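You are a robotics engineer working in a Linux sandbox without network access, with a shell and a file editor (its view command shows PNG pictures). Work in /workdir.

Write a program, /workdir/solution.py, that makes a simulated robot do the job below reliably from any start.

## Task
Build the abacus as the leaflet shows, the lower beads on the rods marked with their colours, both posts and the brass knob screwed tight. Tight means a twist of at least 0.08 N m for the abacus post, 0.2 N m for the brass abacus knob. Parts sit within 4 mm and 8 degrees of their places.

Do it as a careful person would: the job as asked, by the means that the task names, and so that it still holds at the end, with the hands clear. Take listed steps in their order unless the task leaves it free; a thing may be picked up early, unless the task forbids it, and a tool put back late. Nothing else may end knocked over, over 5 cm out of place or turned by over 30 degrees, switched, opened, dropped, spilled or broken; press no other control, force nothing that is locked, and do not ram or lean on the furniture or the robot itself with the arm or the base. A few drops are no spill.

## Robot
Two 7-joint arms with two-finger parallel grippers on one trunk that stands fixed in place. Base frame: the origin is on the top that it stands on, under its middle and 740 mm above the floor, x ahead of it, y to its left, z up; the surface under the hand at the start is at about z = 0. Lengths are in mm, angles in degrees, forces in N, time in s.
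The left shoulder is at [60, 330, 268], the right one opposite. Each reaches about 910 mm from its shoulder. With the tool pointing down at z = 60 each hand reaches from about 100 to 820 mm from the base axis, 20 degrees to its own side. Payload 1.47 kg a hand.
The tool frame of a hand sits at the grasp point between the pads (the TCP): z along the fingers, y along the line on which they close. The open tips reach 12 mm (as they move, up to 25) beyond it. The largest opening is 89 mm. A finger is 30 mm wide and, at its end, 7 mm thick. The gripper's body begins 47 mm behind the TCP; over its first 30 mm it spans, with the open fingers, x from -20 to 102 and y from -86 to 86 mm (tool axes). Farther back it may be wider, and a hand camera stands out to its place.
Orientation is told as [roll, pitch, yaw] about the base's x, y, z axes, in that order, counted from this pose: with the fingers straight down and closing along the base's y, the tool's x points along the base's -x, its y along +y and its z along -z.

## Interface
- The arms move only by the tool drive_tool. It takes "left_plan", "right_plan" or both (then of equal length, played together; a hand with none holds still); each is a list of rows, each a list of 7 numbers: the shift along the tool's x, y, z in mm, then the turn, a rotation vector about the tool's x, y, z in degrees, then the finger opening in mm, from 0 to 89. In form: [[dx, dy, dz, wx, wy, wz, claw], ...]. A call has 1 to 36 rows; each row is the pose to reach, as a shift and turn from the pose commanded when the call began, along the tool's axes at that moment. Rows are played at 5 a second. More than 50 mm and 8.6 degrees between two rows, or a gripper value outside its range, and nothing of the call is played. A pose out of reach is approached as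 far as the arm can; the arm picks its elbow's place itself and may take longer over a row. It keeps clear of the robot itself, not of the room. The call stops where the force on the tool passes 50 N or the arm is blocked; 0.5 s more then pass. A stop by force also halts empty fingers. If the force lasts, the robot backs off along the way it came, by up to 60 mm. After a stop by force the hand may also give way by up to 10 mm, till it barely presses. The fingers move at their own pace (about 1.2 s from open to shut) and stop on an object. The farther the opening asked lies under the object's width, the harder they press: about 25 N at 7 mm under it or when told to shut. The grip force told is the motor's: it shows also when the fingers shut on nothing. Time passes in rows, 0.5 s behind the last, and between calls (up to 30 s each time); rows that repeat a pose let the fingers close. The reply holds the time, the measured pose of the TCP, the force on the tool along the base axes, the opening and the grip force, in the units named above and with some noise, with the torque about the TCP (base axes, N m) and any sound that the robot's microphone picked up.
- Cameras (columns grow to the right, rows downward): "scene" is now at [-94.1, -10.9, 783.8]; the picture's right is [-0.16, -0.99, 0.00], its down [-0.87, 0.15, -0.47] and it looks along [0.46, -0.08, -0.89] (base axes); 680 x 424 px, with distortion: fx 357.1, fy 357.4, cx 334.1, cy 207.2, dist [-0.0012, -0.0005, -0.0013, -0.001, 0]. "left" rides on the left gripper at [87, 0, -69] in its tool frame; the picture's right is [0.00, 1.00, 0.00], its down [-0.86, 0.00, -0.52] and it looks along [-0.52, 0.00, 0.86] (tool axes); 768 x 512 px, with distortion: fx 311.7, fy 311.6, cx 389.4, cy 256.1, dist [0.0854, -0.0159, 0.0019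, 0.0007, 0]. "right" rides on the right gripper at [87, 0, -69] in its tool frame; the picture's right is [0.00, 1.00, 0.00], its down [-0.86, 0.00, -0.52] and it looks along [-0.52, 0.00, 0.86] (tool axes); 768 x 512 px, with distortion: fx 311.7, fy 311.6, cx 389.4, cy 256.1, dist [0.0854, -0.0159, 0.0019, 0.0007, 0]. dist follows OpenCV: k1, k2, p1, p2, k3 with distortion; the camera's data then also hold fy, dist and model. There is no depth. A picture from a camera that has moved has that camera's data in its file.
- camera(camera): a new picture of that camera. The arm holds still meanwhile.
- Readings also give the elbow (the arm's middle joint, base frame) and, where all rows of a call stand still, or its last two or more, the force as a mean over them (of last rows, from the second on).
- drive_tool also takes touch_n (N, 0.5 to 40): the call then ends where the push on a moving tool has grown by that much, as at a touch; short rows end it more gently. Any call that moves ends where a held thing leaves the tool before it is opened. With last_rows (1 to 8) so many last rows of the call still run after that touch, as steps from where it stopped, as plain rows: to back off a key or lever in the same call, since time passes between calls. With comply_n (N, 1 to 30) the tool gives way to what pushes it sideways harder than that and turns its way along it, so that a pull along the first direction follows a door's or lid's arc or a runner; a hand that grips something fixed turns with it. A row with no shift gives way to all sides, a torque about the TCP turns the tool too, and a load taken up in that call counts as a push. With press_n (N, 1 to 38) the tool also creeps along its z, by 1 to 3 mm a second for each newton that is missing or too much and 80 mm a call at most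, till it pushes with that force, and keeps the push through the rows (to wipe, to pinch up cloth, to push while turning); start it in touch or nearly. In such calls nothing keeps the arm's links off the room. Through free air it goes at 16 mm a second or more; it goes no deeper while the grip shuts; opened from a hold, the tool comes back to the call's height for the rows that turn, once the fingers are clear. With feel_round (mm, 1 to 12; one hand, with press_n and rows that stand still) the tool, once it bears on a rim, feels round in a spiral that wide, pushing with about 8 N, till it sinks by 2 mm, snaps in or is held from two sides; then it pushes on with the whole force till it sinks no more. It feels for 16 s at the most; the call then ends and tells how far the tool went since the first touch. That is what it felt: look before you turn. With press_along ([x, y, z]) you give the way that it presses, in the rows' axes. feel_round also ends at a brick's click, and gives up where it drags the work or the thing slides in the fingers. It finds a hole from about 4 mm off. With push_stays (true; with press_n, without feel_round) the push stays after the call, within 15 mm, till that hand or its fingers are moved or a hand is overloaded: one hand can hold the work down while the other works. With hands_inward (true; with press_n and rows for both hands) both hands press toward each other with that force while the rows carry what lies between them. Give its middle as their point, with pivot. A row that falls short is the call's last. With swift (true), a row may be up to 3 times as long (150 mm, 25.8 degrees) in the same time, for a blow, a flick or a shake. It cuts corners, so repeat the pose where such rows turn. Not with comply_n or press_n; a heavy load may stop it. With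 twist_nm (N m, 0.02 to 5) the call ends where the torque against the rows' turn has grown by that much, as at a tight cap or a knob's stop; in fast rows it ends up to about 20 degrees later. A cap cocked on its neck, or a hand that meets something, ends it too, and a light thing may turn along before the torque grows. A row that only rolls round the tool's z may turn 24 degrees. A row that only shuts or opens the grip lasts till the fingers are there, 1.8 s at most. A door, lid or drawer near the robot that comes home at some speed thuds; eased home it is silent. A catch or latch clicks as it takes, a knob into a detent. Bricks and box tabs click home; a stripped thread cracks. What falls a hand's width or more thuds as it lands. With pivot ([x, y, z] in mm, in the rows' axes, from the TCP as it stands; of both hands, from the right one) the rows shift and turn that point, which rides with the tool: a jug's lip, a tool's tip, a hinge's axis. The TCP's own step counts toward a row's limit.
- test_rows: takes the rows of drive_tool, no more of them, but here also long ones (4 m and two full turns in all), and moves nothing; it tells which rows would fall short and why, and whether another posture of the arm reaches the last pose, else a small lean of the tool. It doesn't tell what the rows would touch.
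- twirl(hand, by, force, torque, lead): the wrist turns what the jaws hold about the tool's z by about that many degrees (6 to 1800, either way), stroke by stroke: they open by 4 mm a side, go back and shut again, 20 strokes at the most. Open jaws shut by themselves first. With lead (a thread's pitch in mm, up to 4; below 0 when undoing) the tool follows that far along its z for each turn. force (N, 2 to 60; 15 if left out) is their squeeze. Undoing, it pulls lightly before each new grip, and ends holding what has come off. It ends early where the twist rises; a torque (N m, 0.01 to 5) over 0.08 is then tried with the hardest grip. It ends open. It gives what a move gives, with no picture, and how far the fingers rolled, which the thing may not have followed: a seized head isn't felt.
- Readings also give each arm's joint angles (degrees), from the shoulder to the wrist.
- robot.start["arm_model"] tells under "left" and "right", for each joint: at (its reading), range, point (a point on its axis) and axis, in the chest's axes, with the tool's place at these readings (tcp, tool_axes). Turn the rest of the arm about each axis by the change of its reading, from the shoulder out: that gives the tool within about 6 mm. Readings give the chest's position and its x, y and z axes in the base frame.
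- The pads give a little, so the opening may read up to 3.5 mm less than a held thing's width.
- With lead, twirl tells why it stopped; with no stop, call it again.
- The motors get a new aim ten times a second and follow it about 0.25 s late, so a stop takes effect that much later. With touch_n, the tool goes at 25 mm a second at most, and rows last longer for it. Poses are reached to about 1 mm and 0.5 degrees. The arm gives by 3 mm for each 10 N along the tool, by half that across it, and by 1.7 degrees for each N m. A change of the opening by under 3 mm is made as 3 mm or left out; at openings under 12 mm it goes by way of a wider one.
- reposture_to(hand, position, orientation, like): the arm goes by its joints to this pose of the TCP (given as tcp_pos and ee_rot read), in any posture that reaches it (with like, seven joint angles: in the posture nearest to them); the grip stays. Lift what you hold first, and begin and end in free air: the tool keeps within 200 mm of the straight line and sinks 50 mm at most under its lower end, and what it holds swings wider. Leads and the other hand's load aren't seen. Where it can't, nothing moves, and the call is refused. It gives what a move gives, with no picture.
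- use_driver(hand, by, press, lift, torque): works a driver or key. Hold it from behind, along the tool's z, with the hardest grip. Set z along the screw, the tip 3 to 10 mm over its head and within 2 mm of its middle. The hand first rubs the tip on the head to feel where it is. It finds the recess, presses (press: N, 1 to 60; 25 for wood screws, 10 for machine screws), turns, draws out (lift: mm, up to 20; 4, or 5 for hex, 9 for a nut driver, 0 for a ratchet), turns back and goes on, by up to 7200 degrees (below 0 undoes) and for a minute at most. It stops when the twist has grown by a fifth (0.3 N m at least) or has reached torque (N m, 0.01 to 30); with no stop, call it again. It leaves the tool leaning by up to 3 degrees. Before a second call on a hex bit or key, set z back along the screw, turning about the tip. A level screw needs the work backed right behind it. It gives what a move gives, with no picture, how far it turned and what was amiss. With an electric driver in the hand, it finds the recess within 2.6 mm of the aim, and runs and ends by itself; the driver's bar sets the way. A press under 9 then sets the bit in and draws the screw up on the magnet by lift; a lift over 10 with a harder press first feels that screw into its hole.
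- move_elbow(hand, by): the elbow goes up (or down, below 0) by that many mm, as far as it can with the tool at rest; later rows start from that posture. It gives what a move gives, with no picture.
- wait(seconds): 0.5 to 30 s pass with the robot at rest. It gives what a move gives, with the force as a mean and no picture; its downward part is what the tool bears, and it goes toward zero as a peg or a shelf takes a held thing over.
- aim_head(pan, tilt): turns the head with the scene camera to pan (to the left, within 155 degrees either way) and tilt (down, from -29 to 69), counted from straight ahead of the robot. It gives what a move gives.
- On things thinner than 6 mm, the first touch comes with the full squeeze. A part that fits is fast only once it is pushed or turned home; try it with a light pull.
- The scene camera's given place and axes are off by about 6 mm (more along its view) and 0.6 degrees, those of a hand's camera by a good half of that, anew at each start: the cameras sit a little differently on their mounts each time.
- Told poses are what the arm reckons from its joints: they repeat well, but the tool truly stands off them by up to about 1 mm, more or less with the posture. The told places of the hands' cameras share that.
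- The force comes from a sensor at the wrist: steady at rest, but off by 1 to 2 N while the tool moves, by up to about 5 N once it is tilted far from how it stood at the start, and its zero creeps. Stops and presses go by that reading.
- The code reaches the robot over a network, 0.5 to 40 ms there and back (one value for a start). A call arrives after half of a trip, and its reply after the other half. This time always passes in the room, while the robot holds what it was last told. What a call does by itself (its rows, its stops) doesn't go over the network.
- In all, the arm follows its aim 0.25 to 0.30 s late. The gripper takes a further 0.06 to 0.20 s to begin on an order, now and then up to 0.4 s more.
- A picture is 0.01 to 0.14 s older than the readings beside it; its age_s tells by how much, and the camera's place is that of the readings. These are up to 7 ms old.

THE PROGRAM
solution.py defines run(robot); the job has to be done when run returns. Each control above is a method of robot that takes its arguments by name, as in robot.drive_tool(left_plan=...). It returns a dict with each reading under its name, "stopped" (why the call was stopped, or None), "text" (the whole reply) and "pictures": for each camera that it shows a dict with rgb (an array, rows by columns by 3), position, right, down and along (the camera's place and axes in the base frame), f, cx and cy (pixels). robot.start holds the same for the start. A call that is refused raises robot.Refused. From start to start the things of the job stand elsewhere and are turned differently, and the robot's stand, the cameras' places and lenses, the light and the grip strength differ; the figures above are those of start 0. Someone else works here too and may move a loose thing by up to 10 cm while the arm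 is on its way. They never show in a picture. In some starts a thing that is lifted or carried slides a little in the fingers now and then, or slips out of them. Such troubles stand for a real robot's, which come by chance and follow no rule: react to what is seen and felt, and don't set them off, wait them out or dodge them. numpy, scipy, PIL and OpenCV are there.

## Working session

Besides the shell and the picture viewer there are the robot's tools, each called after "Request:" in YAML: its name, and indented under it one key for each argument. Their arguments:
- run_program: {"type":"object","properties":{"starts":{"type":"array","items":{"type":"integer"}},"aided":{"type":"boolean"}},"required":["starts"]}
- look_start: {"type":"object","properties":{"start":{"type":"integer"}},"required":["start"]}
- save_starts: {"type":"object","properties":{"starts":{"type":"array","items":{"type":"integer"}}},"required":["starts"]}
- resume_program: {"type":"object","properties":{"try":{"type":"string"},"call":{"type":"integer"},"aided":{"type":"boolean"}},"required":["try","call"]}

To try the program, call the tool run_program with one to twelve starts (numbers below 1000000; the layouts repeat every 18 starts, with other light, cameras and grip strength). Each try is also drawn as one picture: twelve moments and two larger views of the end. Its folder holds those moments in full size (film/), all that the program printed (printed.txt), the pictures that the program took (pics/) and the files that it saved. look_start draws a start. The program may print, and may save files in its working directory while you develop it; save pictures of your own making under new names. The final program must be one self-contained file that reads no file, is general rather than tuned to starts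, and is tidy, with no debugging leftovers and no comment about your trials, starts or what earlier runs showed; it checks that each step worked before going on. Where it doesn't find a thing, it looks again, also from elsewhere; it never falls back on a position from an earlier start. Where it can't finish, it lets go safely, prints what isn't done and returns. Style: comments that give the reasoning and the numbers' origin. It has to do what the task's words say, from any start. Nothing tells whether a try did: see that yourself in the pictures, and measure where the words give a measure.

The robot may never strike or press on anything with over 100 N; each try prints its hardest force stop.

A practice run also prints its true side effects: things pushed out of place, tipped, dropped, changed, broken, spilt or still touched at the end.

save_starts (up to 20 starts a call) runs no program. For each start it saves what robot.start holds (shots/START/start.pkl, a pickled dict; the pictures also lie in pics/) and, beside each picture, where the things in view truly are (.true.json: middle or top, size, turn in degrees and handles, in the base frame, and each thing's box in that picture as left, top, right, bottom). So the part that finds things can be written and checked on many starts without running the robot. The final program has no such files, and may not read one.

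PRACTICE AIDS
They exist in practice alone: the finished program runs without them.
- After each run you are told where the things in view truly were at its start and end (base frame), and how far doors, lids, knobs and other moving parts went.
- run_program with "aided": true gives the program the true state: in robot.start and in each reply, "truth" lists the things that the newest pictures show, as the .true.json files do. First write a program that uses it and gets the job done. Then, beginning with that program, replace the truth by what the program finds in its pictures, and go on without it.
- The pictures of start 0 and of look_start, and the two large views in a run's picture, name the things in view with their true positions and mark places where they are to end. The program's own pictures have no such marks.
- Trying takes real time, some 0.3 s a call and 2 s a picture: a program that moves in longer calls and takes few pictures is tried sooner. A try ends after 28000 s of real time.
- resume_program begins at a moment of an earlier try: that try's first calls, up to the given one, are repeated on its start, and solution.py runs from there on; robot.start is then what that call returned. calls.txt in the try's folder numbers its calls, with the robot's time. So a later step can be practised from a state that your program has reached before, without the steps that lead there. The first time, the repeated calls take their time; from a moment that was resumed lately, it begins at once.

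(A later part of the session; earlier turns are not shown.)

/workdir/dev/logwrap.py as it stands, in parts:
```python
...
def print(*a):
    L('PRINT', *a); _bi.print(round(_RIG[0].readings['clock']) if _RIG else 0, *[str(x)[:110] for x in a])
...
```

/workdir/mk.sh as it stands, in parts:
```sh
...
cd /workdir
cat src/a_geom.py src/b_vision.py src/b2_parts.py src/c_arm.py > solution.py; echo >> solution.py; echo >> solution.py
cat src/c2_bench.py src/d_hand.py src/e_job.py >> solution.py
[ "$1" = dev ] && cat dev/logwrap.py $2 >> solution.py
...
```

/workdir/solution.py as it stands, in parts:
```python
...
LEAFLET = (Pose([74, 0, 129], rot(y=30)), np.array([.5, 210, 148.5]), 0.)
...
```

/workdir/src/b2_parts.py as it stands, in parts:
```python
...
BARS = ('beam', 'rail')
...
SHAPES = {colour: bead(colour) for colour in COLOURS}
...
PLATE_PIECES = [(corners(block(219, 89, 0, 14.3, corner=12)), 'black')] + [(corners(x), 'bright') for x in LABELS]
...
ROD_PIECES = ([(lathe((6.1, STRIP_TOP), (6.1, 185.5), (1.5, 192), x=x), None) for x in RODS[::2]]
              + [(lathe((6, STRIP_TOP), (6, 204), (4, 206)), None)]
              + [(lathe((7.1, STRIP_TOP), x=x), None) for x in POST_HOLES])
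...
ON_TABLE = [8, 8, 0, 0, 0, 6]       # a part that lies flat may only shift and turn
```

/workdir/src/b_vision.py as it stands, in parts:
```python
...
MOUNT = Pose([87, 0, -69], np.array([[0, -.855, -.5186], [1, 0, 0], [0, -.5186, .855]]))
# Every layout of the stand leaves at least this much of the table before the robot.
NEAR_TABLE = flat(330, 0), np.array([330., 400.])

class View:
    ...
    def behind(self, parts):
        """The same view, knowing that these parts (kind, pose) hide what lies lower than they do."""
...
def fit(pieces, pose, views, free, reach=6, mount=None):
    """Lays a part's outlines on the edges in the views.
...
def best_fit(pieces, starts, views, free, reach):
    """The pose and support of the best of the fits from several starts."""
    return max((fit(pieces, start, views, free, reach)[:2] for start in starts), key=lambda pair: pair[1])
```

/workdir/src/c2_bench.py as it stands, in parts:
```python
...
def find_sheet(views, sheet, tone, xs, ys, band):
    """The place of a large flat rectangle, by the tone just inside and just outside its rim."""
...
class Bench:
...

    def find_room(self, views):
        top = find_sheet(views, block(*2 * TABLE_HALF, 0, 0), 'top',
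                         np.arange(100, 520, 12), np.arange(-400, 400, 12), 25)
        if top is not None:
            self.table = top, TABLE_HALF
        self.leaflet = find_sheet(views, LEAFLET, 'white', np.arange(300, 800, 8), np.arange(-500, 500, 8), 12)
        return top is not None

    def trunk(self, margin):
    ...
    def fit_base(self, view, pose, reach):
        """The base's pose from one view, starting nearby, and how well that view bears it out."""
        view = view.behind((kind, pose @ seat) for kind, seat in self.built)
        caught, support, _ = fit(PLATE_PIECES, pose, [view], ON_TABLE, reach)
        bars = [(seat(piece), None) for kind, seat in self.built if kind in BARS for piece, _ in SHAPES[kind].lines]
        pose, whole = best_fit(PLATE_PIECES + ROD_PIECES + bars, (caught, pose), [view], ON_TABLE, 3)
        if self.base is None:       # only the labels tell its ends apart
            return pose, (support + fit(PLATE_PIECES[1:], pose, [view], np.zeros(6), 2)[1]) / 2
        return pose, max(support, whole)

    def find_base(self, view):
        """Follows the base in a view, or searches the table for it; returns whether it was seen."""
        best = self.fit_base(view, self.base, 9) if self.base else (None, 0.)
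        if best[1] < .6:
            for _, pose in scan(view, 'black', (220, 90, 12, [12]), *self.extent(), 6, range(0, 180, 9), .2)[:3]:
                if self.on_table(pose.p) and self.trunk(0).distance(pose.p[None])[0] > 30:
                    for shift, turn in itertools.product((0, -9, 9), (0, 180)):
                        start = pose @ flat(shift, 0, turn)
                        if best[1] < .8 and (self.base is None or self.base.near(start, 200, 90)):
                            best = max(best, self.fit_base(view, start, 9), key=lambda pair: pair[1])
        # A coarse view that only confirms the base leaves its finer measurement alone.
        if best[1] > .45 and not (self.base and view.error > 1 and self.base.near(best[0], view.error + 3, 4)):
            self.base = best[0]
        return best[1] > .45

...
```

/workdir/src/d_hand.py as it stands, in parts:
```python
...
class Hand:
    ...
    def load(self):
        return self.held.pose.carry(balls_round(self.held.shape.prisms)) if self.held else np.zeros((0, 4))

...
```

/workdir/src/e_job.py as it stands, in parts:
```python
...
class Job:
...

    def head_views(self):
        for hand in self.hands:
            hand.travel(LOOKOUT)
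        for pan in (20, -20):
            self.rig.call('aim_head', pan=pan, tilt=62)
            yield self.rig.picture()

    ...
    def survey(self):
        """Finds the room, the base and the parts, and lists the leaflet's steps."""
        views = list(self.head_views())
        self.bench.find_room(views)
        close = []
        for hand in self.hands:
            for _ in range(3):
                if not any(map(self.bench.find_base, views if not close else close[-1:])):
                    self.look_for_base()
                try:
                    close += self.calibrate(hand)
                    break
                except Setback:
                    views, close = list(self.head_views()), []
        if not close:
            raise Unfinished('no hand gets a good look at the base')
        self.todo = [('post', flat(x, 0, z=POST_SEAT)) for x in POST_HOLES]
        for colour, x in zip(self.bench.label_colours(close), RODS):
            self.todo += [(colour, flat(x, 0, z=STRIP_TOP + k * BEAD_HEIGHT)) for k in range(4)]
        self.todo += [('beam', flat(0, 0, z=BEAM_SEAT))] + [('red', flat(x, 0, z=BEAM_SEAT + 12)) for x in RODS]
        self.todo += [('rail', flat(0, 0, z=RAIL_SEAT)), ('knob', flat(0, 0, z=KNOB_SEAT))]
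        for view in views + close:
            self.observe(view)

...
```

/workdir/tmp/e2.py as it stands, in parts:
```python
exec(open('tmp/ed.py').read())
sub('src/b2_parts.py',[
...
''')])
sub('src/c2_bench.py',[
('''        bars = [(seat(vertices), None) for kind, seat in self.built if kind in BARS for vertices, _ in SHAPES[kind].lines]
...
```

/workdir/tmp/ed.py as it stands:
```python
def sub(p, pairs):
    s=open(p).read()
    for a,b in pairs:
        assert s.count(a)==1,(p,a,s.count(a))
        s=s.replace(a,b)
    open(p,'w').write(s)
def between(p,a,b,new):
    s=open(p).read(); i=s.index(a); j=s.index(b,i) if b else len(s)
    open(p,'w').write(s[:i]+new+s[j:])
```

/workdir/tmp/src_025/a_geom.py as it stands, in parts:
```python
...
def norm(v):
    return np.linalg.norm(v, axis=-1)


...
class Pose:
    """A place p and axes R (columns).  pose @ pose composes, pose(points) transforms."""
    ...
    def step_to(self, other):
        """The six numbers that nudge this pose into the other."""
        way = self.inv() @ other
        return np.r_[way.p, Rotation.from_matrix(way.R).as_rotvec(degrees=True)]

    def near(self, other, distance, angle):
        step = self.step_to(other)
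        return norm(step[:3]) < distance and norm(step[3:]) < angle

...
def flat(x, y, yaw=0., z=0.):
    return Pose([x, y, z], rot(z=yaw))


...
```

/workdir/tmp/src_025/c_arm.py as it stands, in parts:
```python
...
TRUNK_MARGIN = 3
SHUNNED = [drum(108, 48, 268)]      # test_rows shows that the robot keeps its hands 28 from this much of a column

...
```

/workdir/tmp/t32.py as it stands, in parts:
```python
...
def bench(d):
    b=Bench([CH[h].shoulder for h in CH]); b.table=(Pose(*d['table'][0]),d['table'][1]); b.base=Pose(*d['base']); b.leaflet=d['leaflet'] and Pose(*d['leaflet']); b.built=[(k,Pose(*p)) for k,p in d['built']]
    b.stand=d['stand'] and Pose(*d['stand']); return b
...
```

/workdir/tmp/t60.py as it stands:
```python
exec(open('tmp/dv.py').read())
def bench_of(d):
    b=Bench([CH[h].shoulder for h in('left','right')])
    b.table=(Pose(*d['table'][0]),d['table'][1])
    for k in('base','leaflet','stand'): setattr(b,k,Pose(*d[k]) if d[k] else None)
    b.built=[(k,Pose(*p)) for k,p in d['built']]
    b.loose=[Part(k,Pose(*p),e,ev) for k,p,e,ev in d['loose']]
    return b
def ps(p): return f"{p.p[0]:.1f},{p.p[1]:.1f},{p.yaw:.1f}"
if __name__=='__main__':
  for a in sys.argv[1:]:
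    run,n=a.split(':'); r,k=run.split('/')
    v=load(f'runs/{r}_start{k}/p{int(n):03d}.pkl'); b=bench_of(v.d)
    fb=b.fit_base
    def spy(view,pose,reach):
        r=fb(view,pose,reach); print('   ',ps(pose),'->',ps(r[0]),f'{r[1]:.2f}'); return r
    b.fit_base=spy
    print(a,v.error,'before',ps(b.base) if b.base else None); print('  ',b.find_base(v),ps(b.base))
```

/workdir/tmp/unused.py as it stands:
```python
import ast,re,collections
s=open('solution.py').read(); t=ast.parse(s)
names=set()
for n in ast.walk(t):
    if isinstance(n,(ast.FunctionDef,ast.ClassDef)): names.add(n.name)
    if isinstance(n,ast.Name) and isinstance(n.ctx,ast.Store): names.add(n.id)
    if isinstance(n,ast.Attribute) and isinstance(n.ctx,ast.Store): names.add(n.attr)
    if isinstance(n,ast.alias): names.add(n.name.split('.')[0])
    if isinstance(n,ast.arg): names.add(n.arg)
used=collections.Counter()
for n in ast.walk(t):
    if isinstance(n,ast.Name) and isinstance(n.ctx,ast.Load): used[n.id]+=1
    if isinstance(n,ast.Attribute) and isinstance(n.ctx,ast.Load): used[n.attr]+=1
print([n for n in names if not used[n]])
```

View /workdir/tmp/o.png

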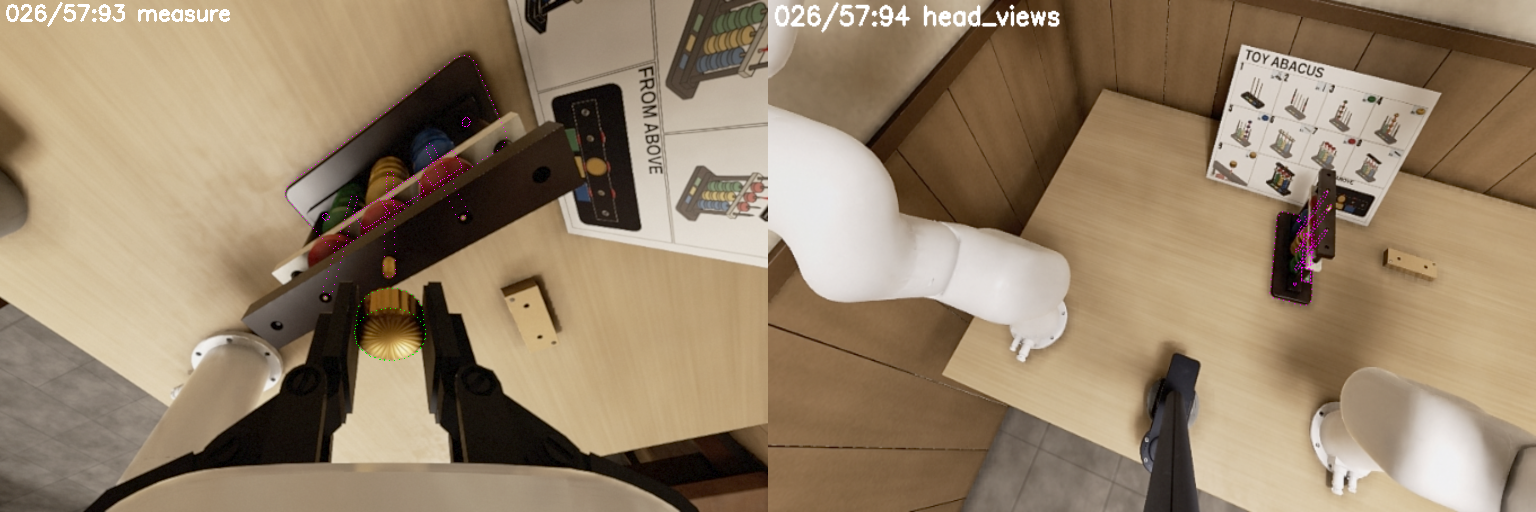

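```bash
cd /workdir && cat > tmp/e3.py <<'E'
exec(open('tmp/ed.py').read())
sub('src/c2_bench.py',[
('''        bars = [(seat(piece), None) for kind, seat in self.built if kind in BARS for piece, _ in SHAPES[kind].lines]
        pose, whole = best_fit(PLATE_PIECES + ROD_PIECES + bars, (caught, pose), [view], ON_TABLE, 3)
        if self.base is None:       # only the labels tell its ends apart
            return pose, (support + fit(PLATE_PIECES[1:], pose, [view], np.zeros(6), 2)[1]) / 2
        return pose, max(support, whole)
''','''        bars = [[(seat(piece), None) for piece, _ in SHAPES[kind].lines] for kind, seat in self.built if kind in BARS]
        pose, whole = best_fit(sum(bars, PLATE_PIECES + ROD_PIECES), (caught, pose), [view], ON_TABLE, 3)
        if self.base is None:       # only the labels tell its ends apart
            return pose, (support + fit(PLATE_PIECES[1:], pose, [view], np.zeros(6), 2)[1]) / 2
        if bars:                    # the upper one hides much of the rest, so it counts for half
            support = max(support, (whole + fit(bars[-1], pose, [view], np.zeros(6), 2)[1]) / 2)
        return pose, max(support, whole)
''')])
E
python3 tmp/e3.py; cat > tmp/t64.py <<'E'
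import sys; args=sys.argv[1:]; __name__='x'
exec(open('tmp/t60.py').read())
import re
for d in sum((sorted(glob.glob(f'runs/{a}_*')) for a in args),[]):
    ns=re.findall(r'PIC (\d+) \w+ measure',open(d+'/log.txt').read()); o=[]
    for n in (ns[-3],ns[-1]):
        v=load(f'{d}/p{int(n):03d}.pkl'); b=bench_of(v.d)
        if v.d['held']: v=v.behind([(v.d['held'][0],v.tool@Pose(*v.d['held'][1]))])
        p,s=b.fit_base(v,b.base,9)
        wrong=[b.fit_base(v,b.base@flat(*x),9) for x in((14,0),(-14,0),(0,12),(0,-12),(30,0),(44,0),(0,0,8))]
        w=max([s2 for p2,s2 in wrong if not p2.near(p,2,2)],default=0)
        o.append(f"{v.d['held'][0]} {s:.2f} moved {norm(p.p-b.base.p):.1f} wrong {w:.2f}")
    print(d[5:],' | '.join(o))
E
python3 tmp/t64.py 026 024
```

```text
026_start47 red 0.77 moved 1.4 wrong 0.52 | knob 1.00 moved 0.3 wrong 0.59
026_start48 red 0.81 moved 0.4 wrong 0.52 | knob 1.00 moved 0.5 wrong 0.60
026_start49 red 0.74 moved 0.3 wrong 0.52 | knob 0.71 moved 0.6 wrong 0.38
026_start50 red 0.70 moved 0.4 wrong 0.47 | knob 0.98 moved 1.0 wrong 0.59
026_start51 red 0.80 moved 0.8 wrong 0.57 | knob 0.66 moved 1.8 wrong 0.53
026_start52 red 0.73 moved 0.7 wrong 0.44 | knob 0.87 moved 1.2 wrong 0.48
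026_start53 red 0.79 moved 0.1 wrong 0.42 | knob 0.72 moved 0.4 wrong 0.44
026_start54 red 0.73 moved 1.0 wrong 0.39 | knob 1.00 moved 0.2 wrong 0.60
026_start55 red 0.69 moved 0.3 wrong 0.56 | knob 0.93 moved 0.2 wrong 0.60
026_start56 red 0.71 moved 0.7 wrong 0.62 | knob 0.78 moved 1.1 wrong 0.41
026_start57 knob 0.60 moved 0.3 wrong 0.42 | knob 0.59 moved 0.6 wrong 0.40
026_start60 red 0.74 moved 0.4 wrong 0.49 | knob 1.00 moved 0.4 wrong 0.58
024_start30 red 0.80 moved 0.4 wrong 0.43 | knob 1.00 moved 0.5 wrong 0.59
024_start31 red 0.68 moved 0.6 wrong 0.49 | knob 0.69 moved 1.3 wrong 0.35
024_start32 red 0.83 moved 0.9 wrong 0.44 | knob 0.75 moved 1.1 wrong 0.41
024_start33 red 0.86 moved 0.2 wrong 0.67 | knob 0.65 moved 0.4 wrong 0.52
024_start34 yellow 0.78 moved 0.4 wrong 0.46 | yellow 0.77 moved 0.4 wrong 0.46
024_start35 red 0.87 moved 0.9 wrong 0.63 | rail 0.99 moved 0.5 wrong 0.67
024_start36 red 0.81 moved 0.4 wrong 0.44 | knob 1.00 moved 0.8 wrong 0.61
024_start37 red 0.76 moved 0.3 wrong 0.54 | knob 0.92 moved 5.3 wrong 0.59
024_start38 red 0.71 moved 0.2 wrong 0.65 | knob 0.80 moved 0.6 wrong 0.37
024_start39 rail 0.90 moved 0.3 wrong 0.66 | knob 0.60 moved 0.5 wrong 0.38
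024_start40 red 0.87 moved 0.5 wrong 0.75 | knob 0.70 moved 4.1 wrong 0.40
024_start44 red 0.81 moved 0.2 wrong 0.43 | knob 0.76 moved 0.9 wrong 0.44
```

```bash
cd /workdir && grep -c "measure: False" runs/0{14,19,20,24,25,26}_*/log.txt | grep -v ":0"; grep -n "def find_base" -A16 src/c2_bench.py | head -3; grep -h "PRINT Try" runs/0{14,19,20,24,25,26}_*/log.txt | cut -c15-80 | sed -E 's/row [0-9]+//; s/(green|yellow|blue|red) part/BEAD/; s/(left|right) hand//' | sort | uniq -c | sort -rn
```

```text
runs/019_start4/log.txt:3
runs/019_start5/log.txt:7
runs/024_start39/log.txt:1
runs/026_start57/log.txt:2
113:    def find_base(self, view):
114-        """Follows the base in a view, or searches the table for it; returns whether it was seen."""
115-        best = self.fit_base(view, self.base, 9) if self.base else (None, 0.)
     11 Trying again: no grip on a post part
     10 Trying again: stopped in  (): the force on the tool
      9 Trying again: no grip on a BEAD
      8 Trying again: the fingers missed the BEAD
      7 Trying again: the rail part does not go on
      6 Trying again: stopped in  (): the held thing left t
      4 Trying again: the post does not get tight
      3 Trying again: the post part sits askew in the fingers
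      3 Trying again: the beam part does not go on
      3 Trying again: stopped in  (): the held thing left th
      3 Trying again: stopped (): the held thing left the tool; 
      2 Trying again: the rail part is not on its seat
      2 Trying again: the BEAD does not go on
      2 Trying again: stopped in  (): the force on the tool 
      1 Trying another grip: the right arm stays short of its aim
      1 Trying another grip: the left arm stays short of its aim
      1 Trying again: the fingers met something on their way down
      1 Trying again: the base keeps moving
      1 Trying again: stopped (): the held thing left the tool; t
      1 Trying again: no clear way for the right arm
      1 Trying again: no clear way for the left arm
      1 Trying again: it found no way there; nothing moved
```

```bash
cd /workdir && cat > tmp/e4.py <<'E'
exec(open('tmp/ed.py').read())
sub('src/c2_bench.py',[
('''        best = self.fit_base(view, self.base, 9) if self.base else (None, 0.)
        if best[1] < .6:
''','''        best = self.fit_base(view, self.base, 9) if self.base else (None, 0.)
        enough = best[1] + .1       # a new place must fit clearly better than the old one
        if best[1] < .8:            # even if it was pushed along its length, much of its outline still fits
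'''),
('''                            best = max(best, self.fit_base(view, start, 9), key=lambda pair: pair[1])
''','''                            found = self.fit_base(view, start, 9)
                            best = found if found[1] > max(best[1], enough) else best
''')])
E
python3 tmp/e4.py; cat > tmp/t65.py <<'E'
# offline: the base as known, and as if it had been moved
import sys; args=sys.argv[1:]; __name__='x'
exec(open('tmp/t60.py').read())
import re
rng=np.random.default_rng(0); C=Counter()
for d in sum((sorted(glob.glob(f'runs/{a}_*')) for a in args),[]):
    ns=re.findall(r'PIC (\d+) \w+ measure',open(d+'/log.txt').read())
    for n in ns[1::3]:
        v=load(f'{d}/p{int(n):03d}.pkl'); b=bench_of(v.d); true=b.base
        v=v.behind([(v.d['held'][0],v.tool@Pose(*v.d['held'][1]))])
        ok=b.find_base(v); C['same',ok,bool(b.base.near(true,2.5,1))]+=1
        if not(ok and b.base.near(true,2.5,1)): print(d,n,ok,ps(true),ps(b.base))
        true=b.base; a=rng.uniform(0,6.28); r=rng.uniform(15,90)
        b.base=true@flat(r*np.cos(a),r*np.sin(a),rng.normal(0,4))
        ok=b.find_base(v); C['moved',ok,bool(b.base.near(true,1.5,1))]+=1
        if ok and not b.base.near(true,1.5,1): print('   moved',d,n,len(b.built),true.step_to(b.base)[[0,1,5]])
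print(C)
E
timeout 560 python3 tmp/t65.py 026
```

```text
   moved runs/026_start51 77 14 [ 0.72 -1.15 -1.44]
   moved runs/026_start52 74 14 [ 0.11 -7.72 -0.01]
   moved runs/026_start57 61 11 [-20.72  -0.05   0.04]
Counter({('same', np.True_, True): 85, ('moved', np.True_, True): 64, ('moved', np.False_, False): 18, ('moved', np.True_, False): 3})
```

```bash
cd /workdir && grep -h "find_room" runs/0{20,24,25,26}_*/log.txt | grep -c "None\|False"; cat > tmp/e5.py <<'E'
exec(open('tmp/ed.py').read())
sub('src/b_vision.py',[
("# Every layout of the stand leaves at least this much of the table before the robot.\n",
 "# Until the table's rim is found, only what lies in easy reach before the robot is taken for table.\n")])
sub('src/c_arm.py',[
("# test_rows shows that the robot keeps its hands 28 from this much of a column","# the robot itself keeps its hands 28 from this much of a column")])
sub('src/c2_bench.py',[
('''    def find_room(self, views):
''','''    def find_room(self, views):
        """Finds the table's top and the leaflet; returns whether both were seen."""
'''),
("        return top is not None\n","        return top is not None and self.leaflet is not None\n")])
sub('src/e_job.py',[
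('''    def head_views(self):
''','''    def head_views(self, pans=(20, -20)):
'''),
("        for pan in (20, -20):\n","        for pan in pans:\n"),
('''        self.bench.find_room(views)
''','''        if not self.bench.find_room(views):
            self.bench.find_room(list(self.head_views((40, 0, -40))))
''')])
E
python3 tmp/e5.py; ./mk.sh final; python3 tmp/unused.py; grep -n -i "trial\|start [0-9]\|layout\|earlier\|debug\|open(\|truth\|pickle\|run [0-9]" solution.py; awk 'length>120' solution.py; grep -n "^# ---" -B2 solution.py | cut -c1-60
```

```text
0
1671 solution.py
['__call__', '_', '__init__', '__matmul__', 'numpy', 'run']
14-from scipy.spatial.transform import Rotation
15-
16:# -------------------------------------------------------
--
145-        return self.distance(np.linspace(point, eye, int
146-
147:# ------------------------------------------------------
--
360-
361-
362:# ------------------------------------------------------
--
447-ON_TABLE = [8, 8, 0, 0, 0, 6]       # a part that lies f
448-
449:# ------------------------------------------------------
--
569-
570-
571:# ------------------------------------------------------
--
778-        return shown
779-
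780:# ------------------------------------------------------
--
1068-        return View(picture, self.bench.table, robot, h
1069-
1070:# -----------------------------------------------------
```

```bash
cd /workdir && cat > tmp/e6.py <<'E'
exec(open('tmp/ed.py').read())
sub('src/c2_bench.py',[
('''        self.leaflet = find_sheet(views, LEAFLET, 'white', np.arange(300, 800, 8), np.arange(-500, 500, 8), 12)
''','''        leaflet = find_sheet(views, LEAFLET, 'white', np.arange(300, 800, 8), np.arange(-500, 500, 8), 12)
        self.leaflet = leaflet or self.leaflet
'''),
("        return top is not None and self.leaflet is not None\n","        return top is not None and leaflet is not None\n")])
E
python3 tmp/e6.py; cat > mk.sh <<'E'
#!/bin/bash
# mk.sh dev | final
cd /workdir
python3 - <<'P'
parts=[open(f'src/{n}.py').read().strip('\n') for n in 'a_geom b_vision b2_parts c_arm c2_bench d_hand e_job'.split()]
open('solution.py','w').write('\n\n\n'.join(parts)+'\n')
P
[ "$1" = dev ] && cat dev/logwrap.py $2 >> solution.py
python3 -c "import ast;ast.parse(open('solution.py').read())"; wc -l solution.py
E
./mk.sh final; cp solution.py tmp/final_027.py; python3 -c "
exec(open('solution.py').read()); print('ok')"
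```

```text
1675 solution.py
ok
```

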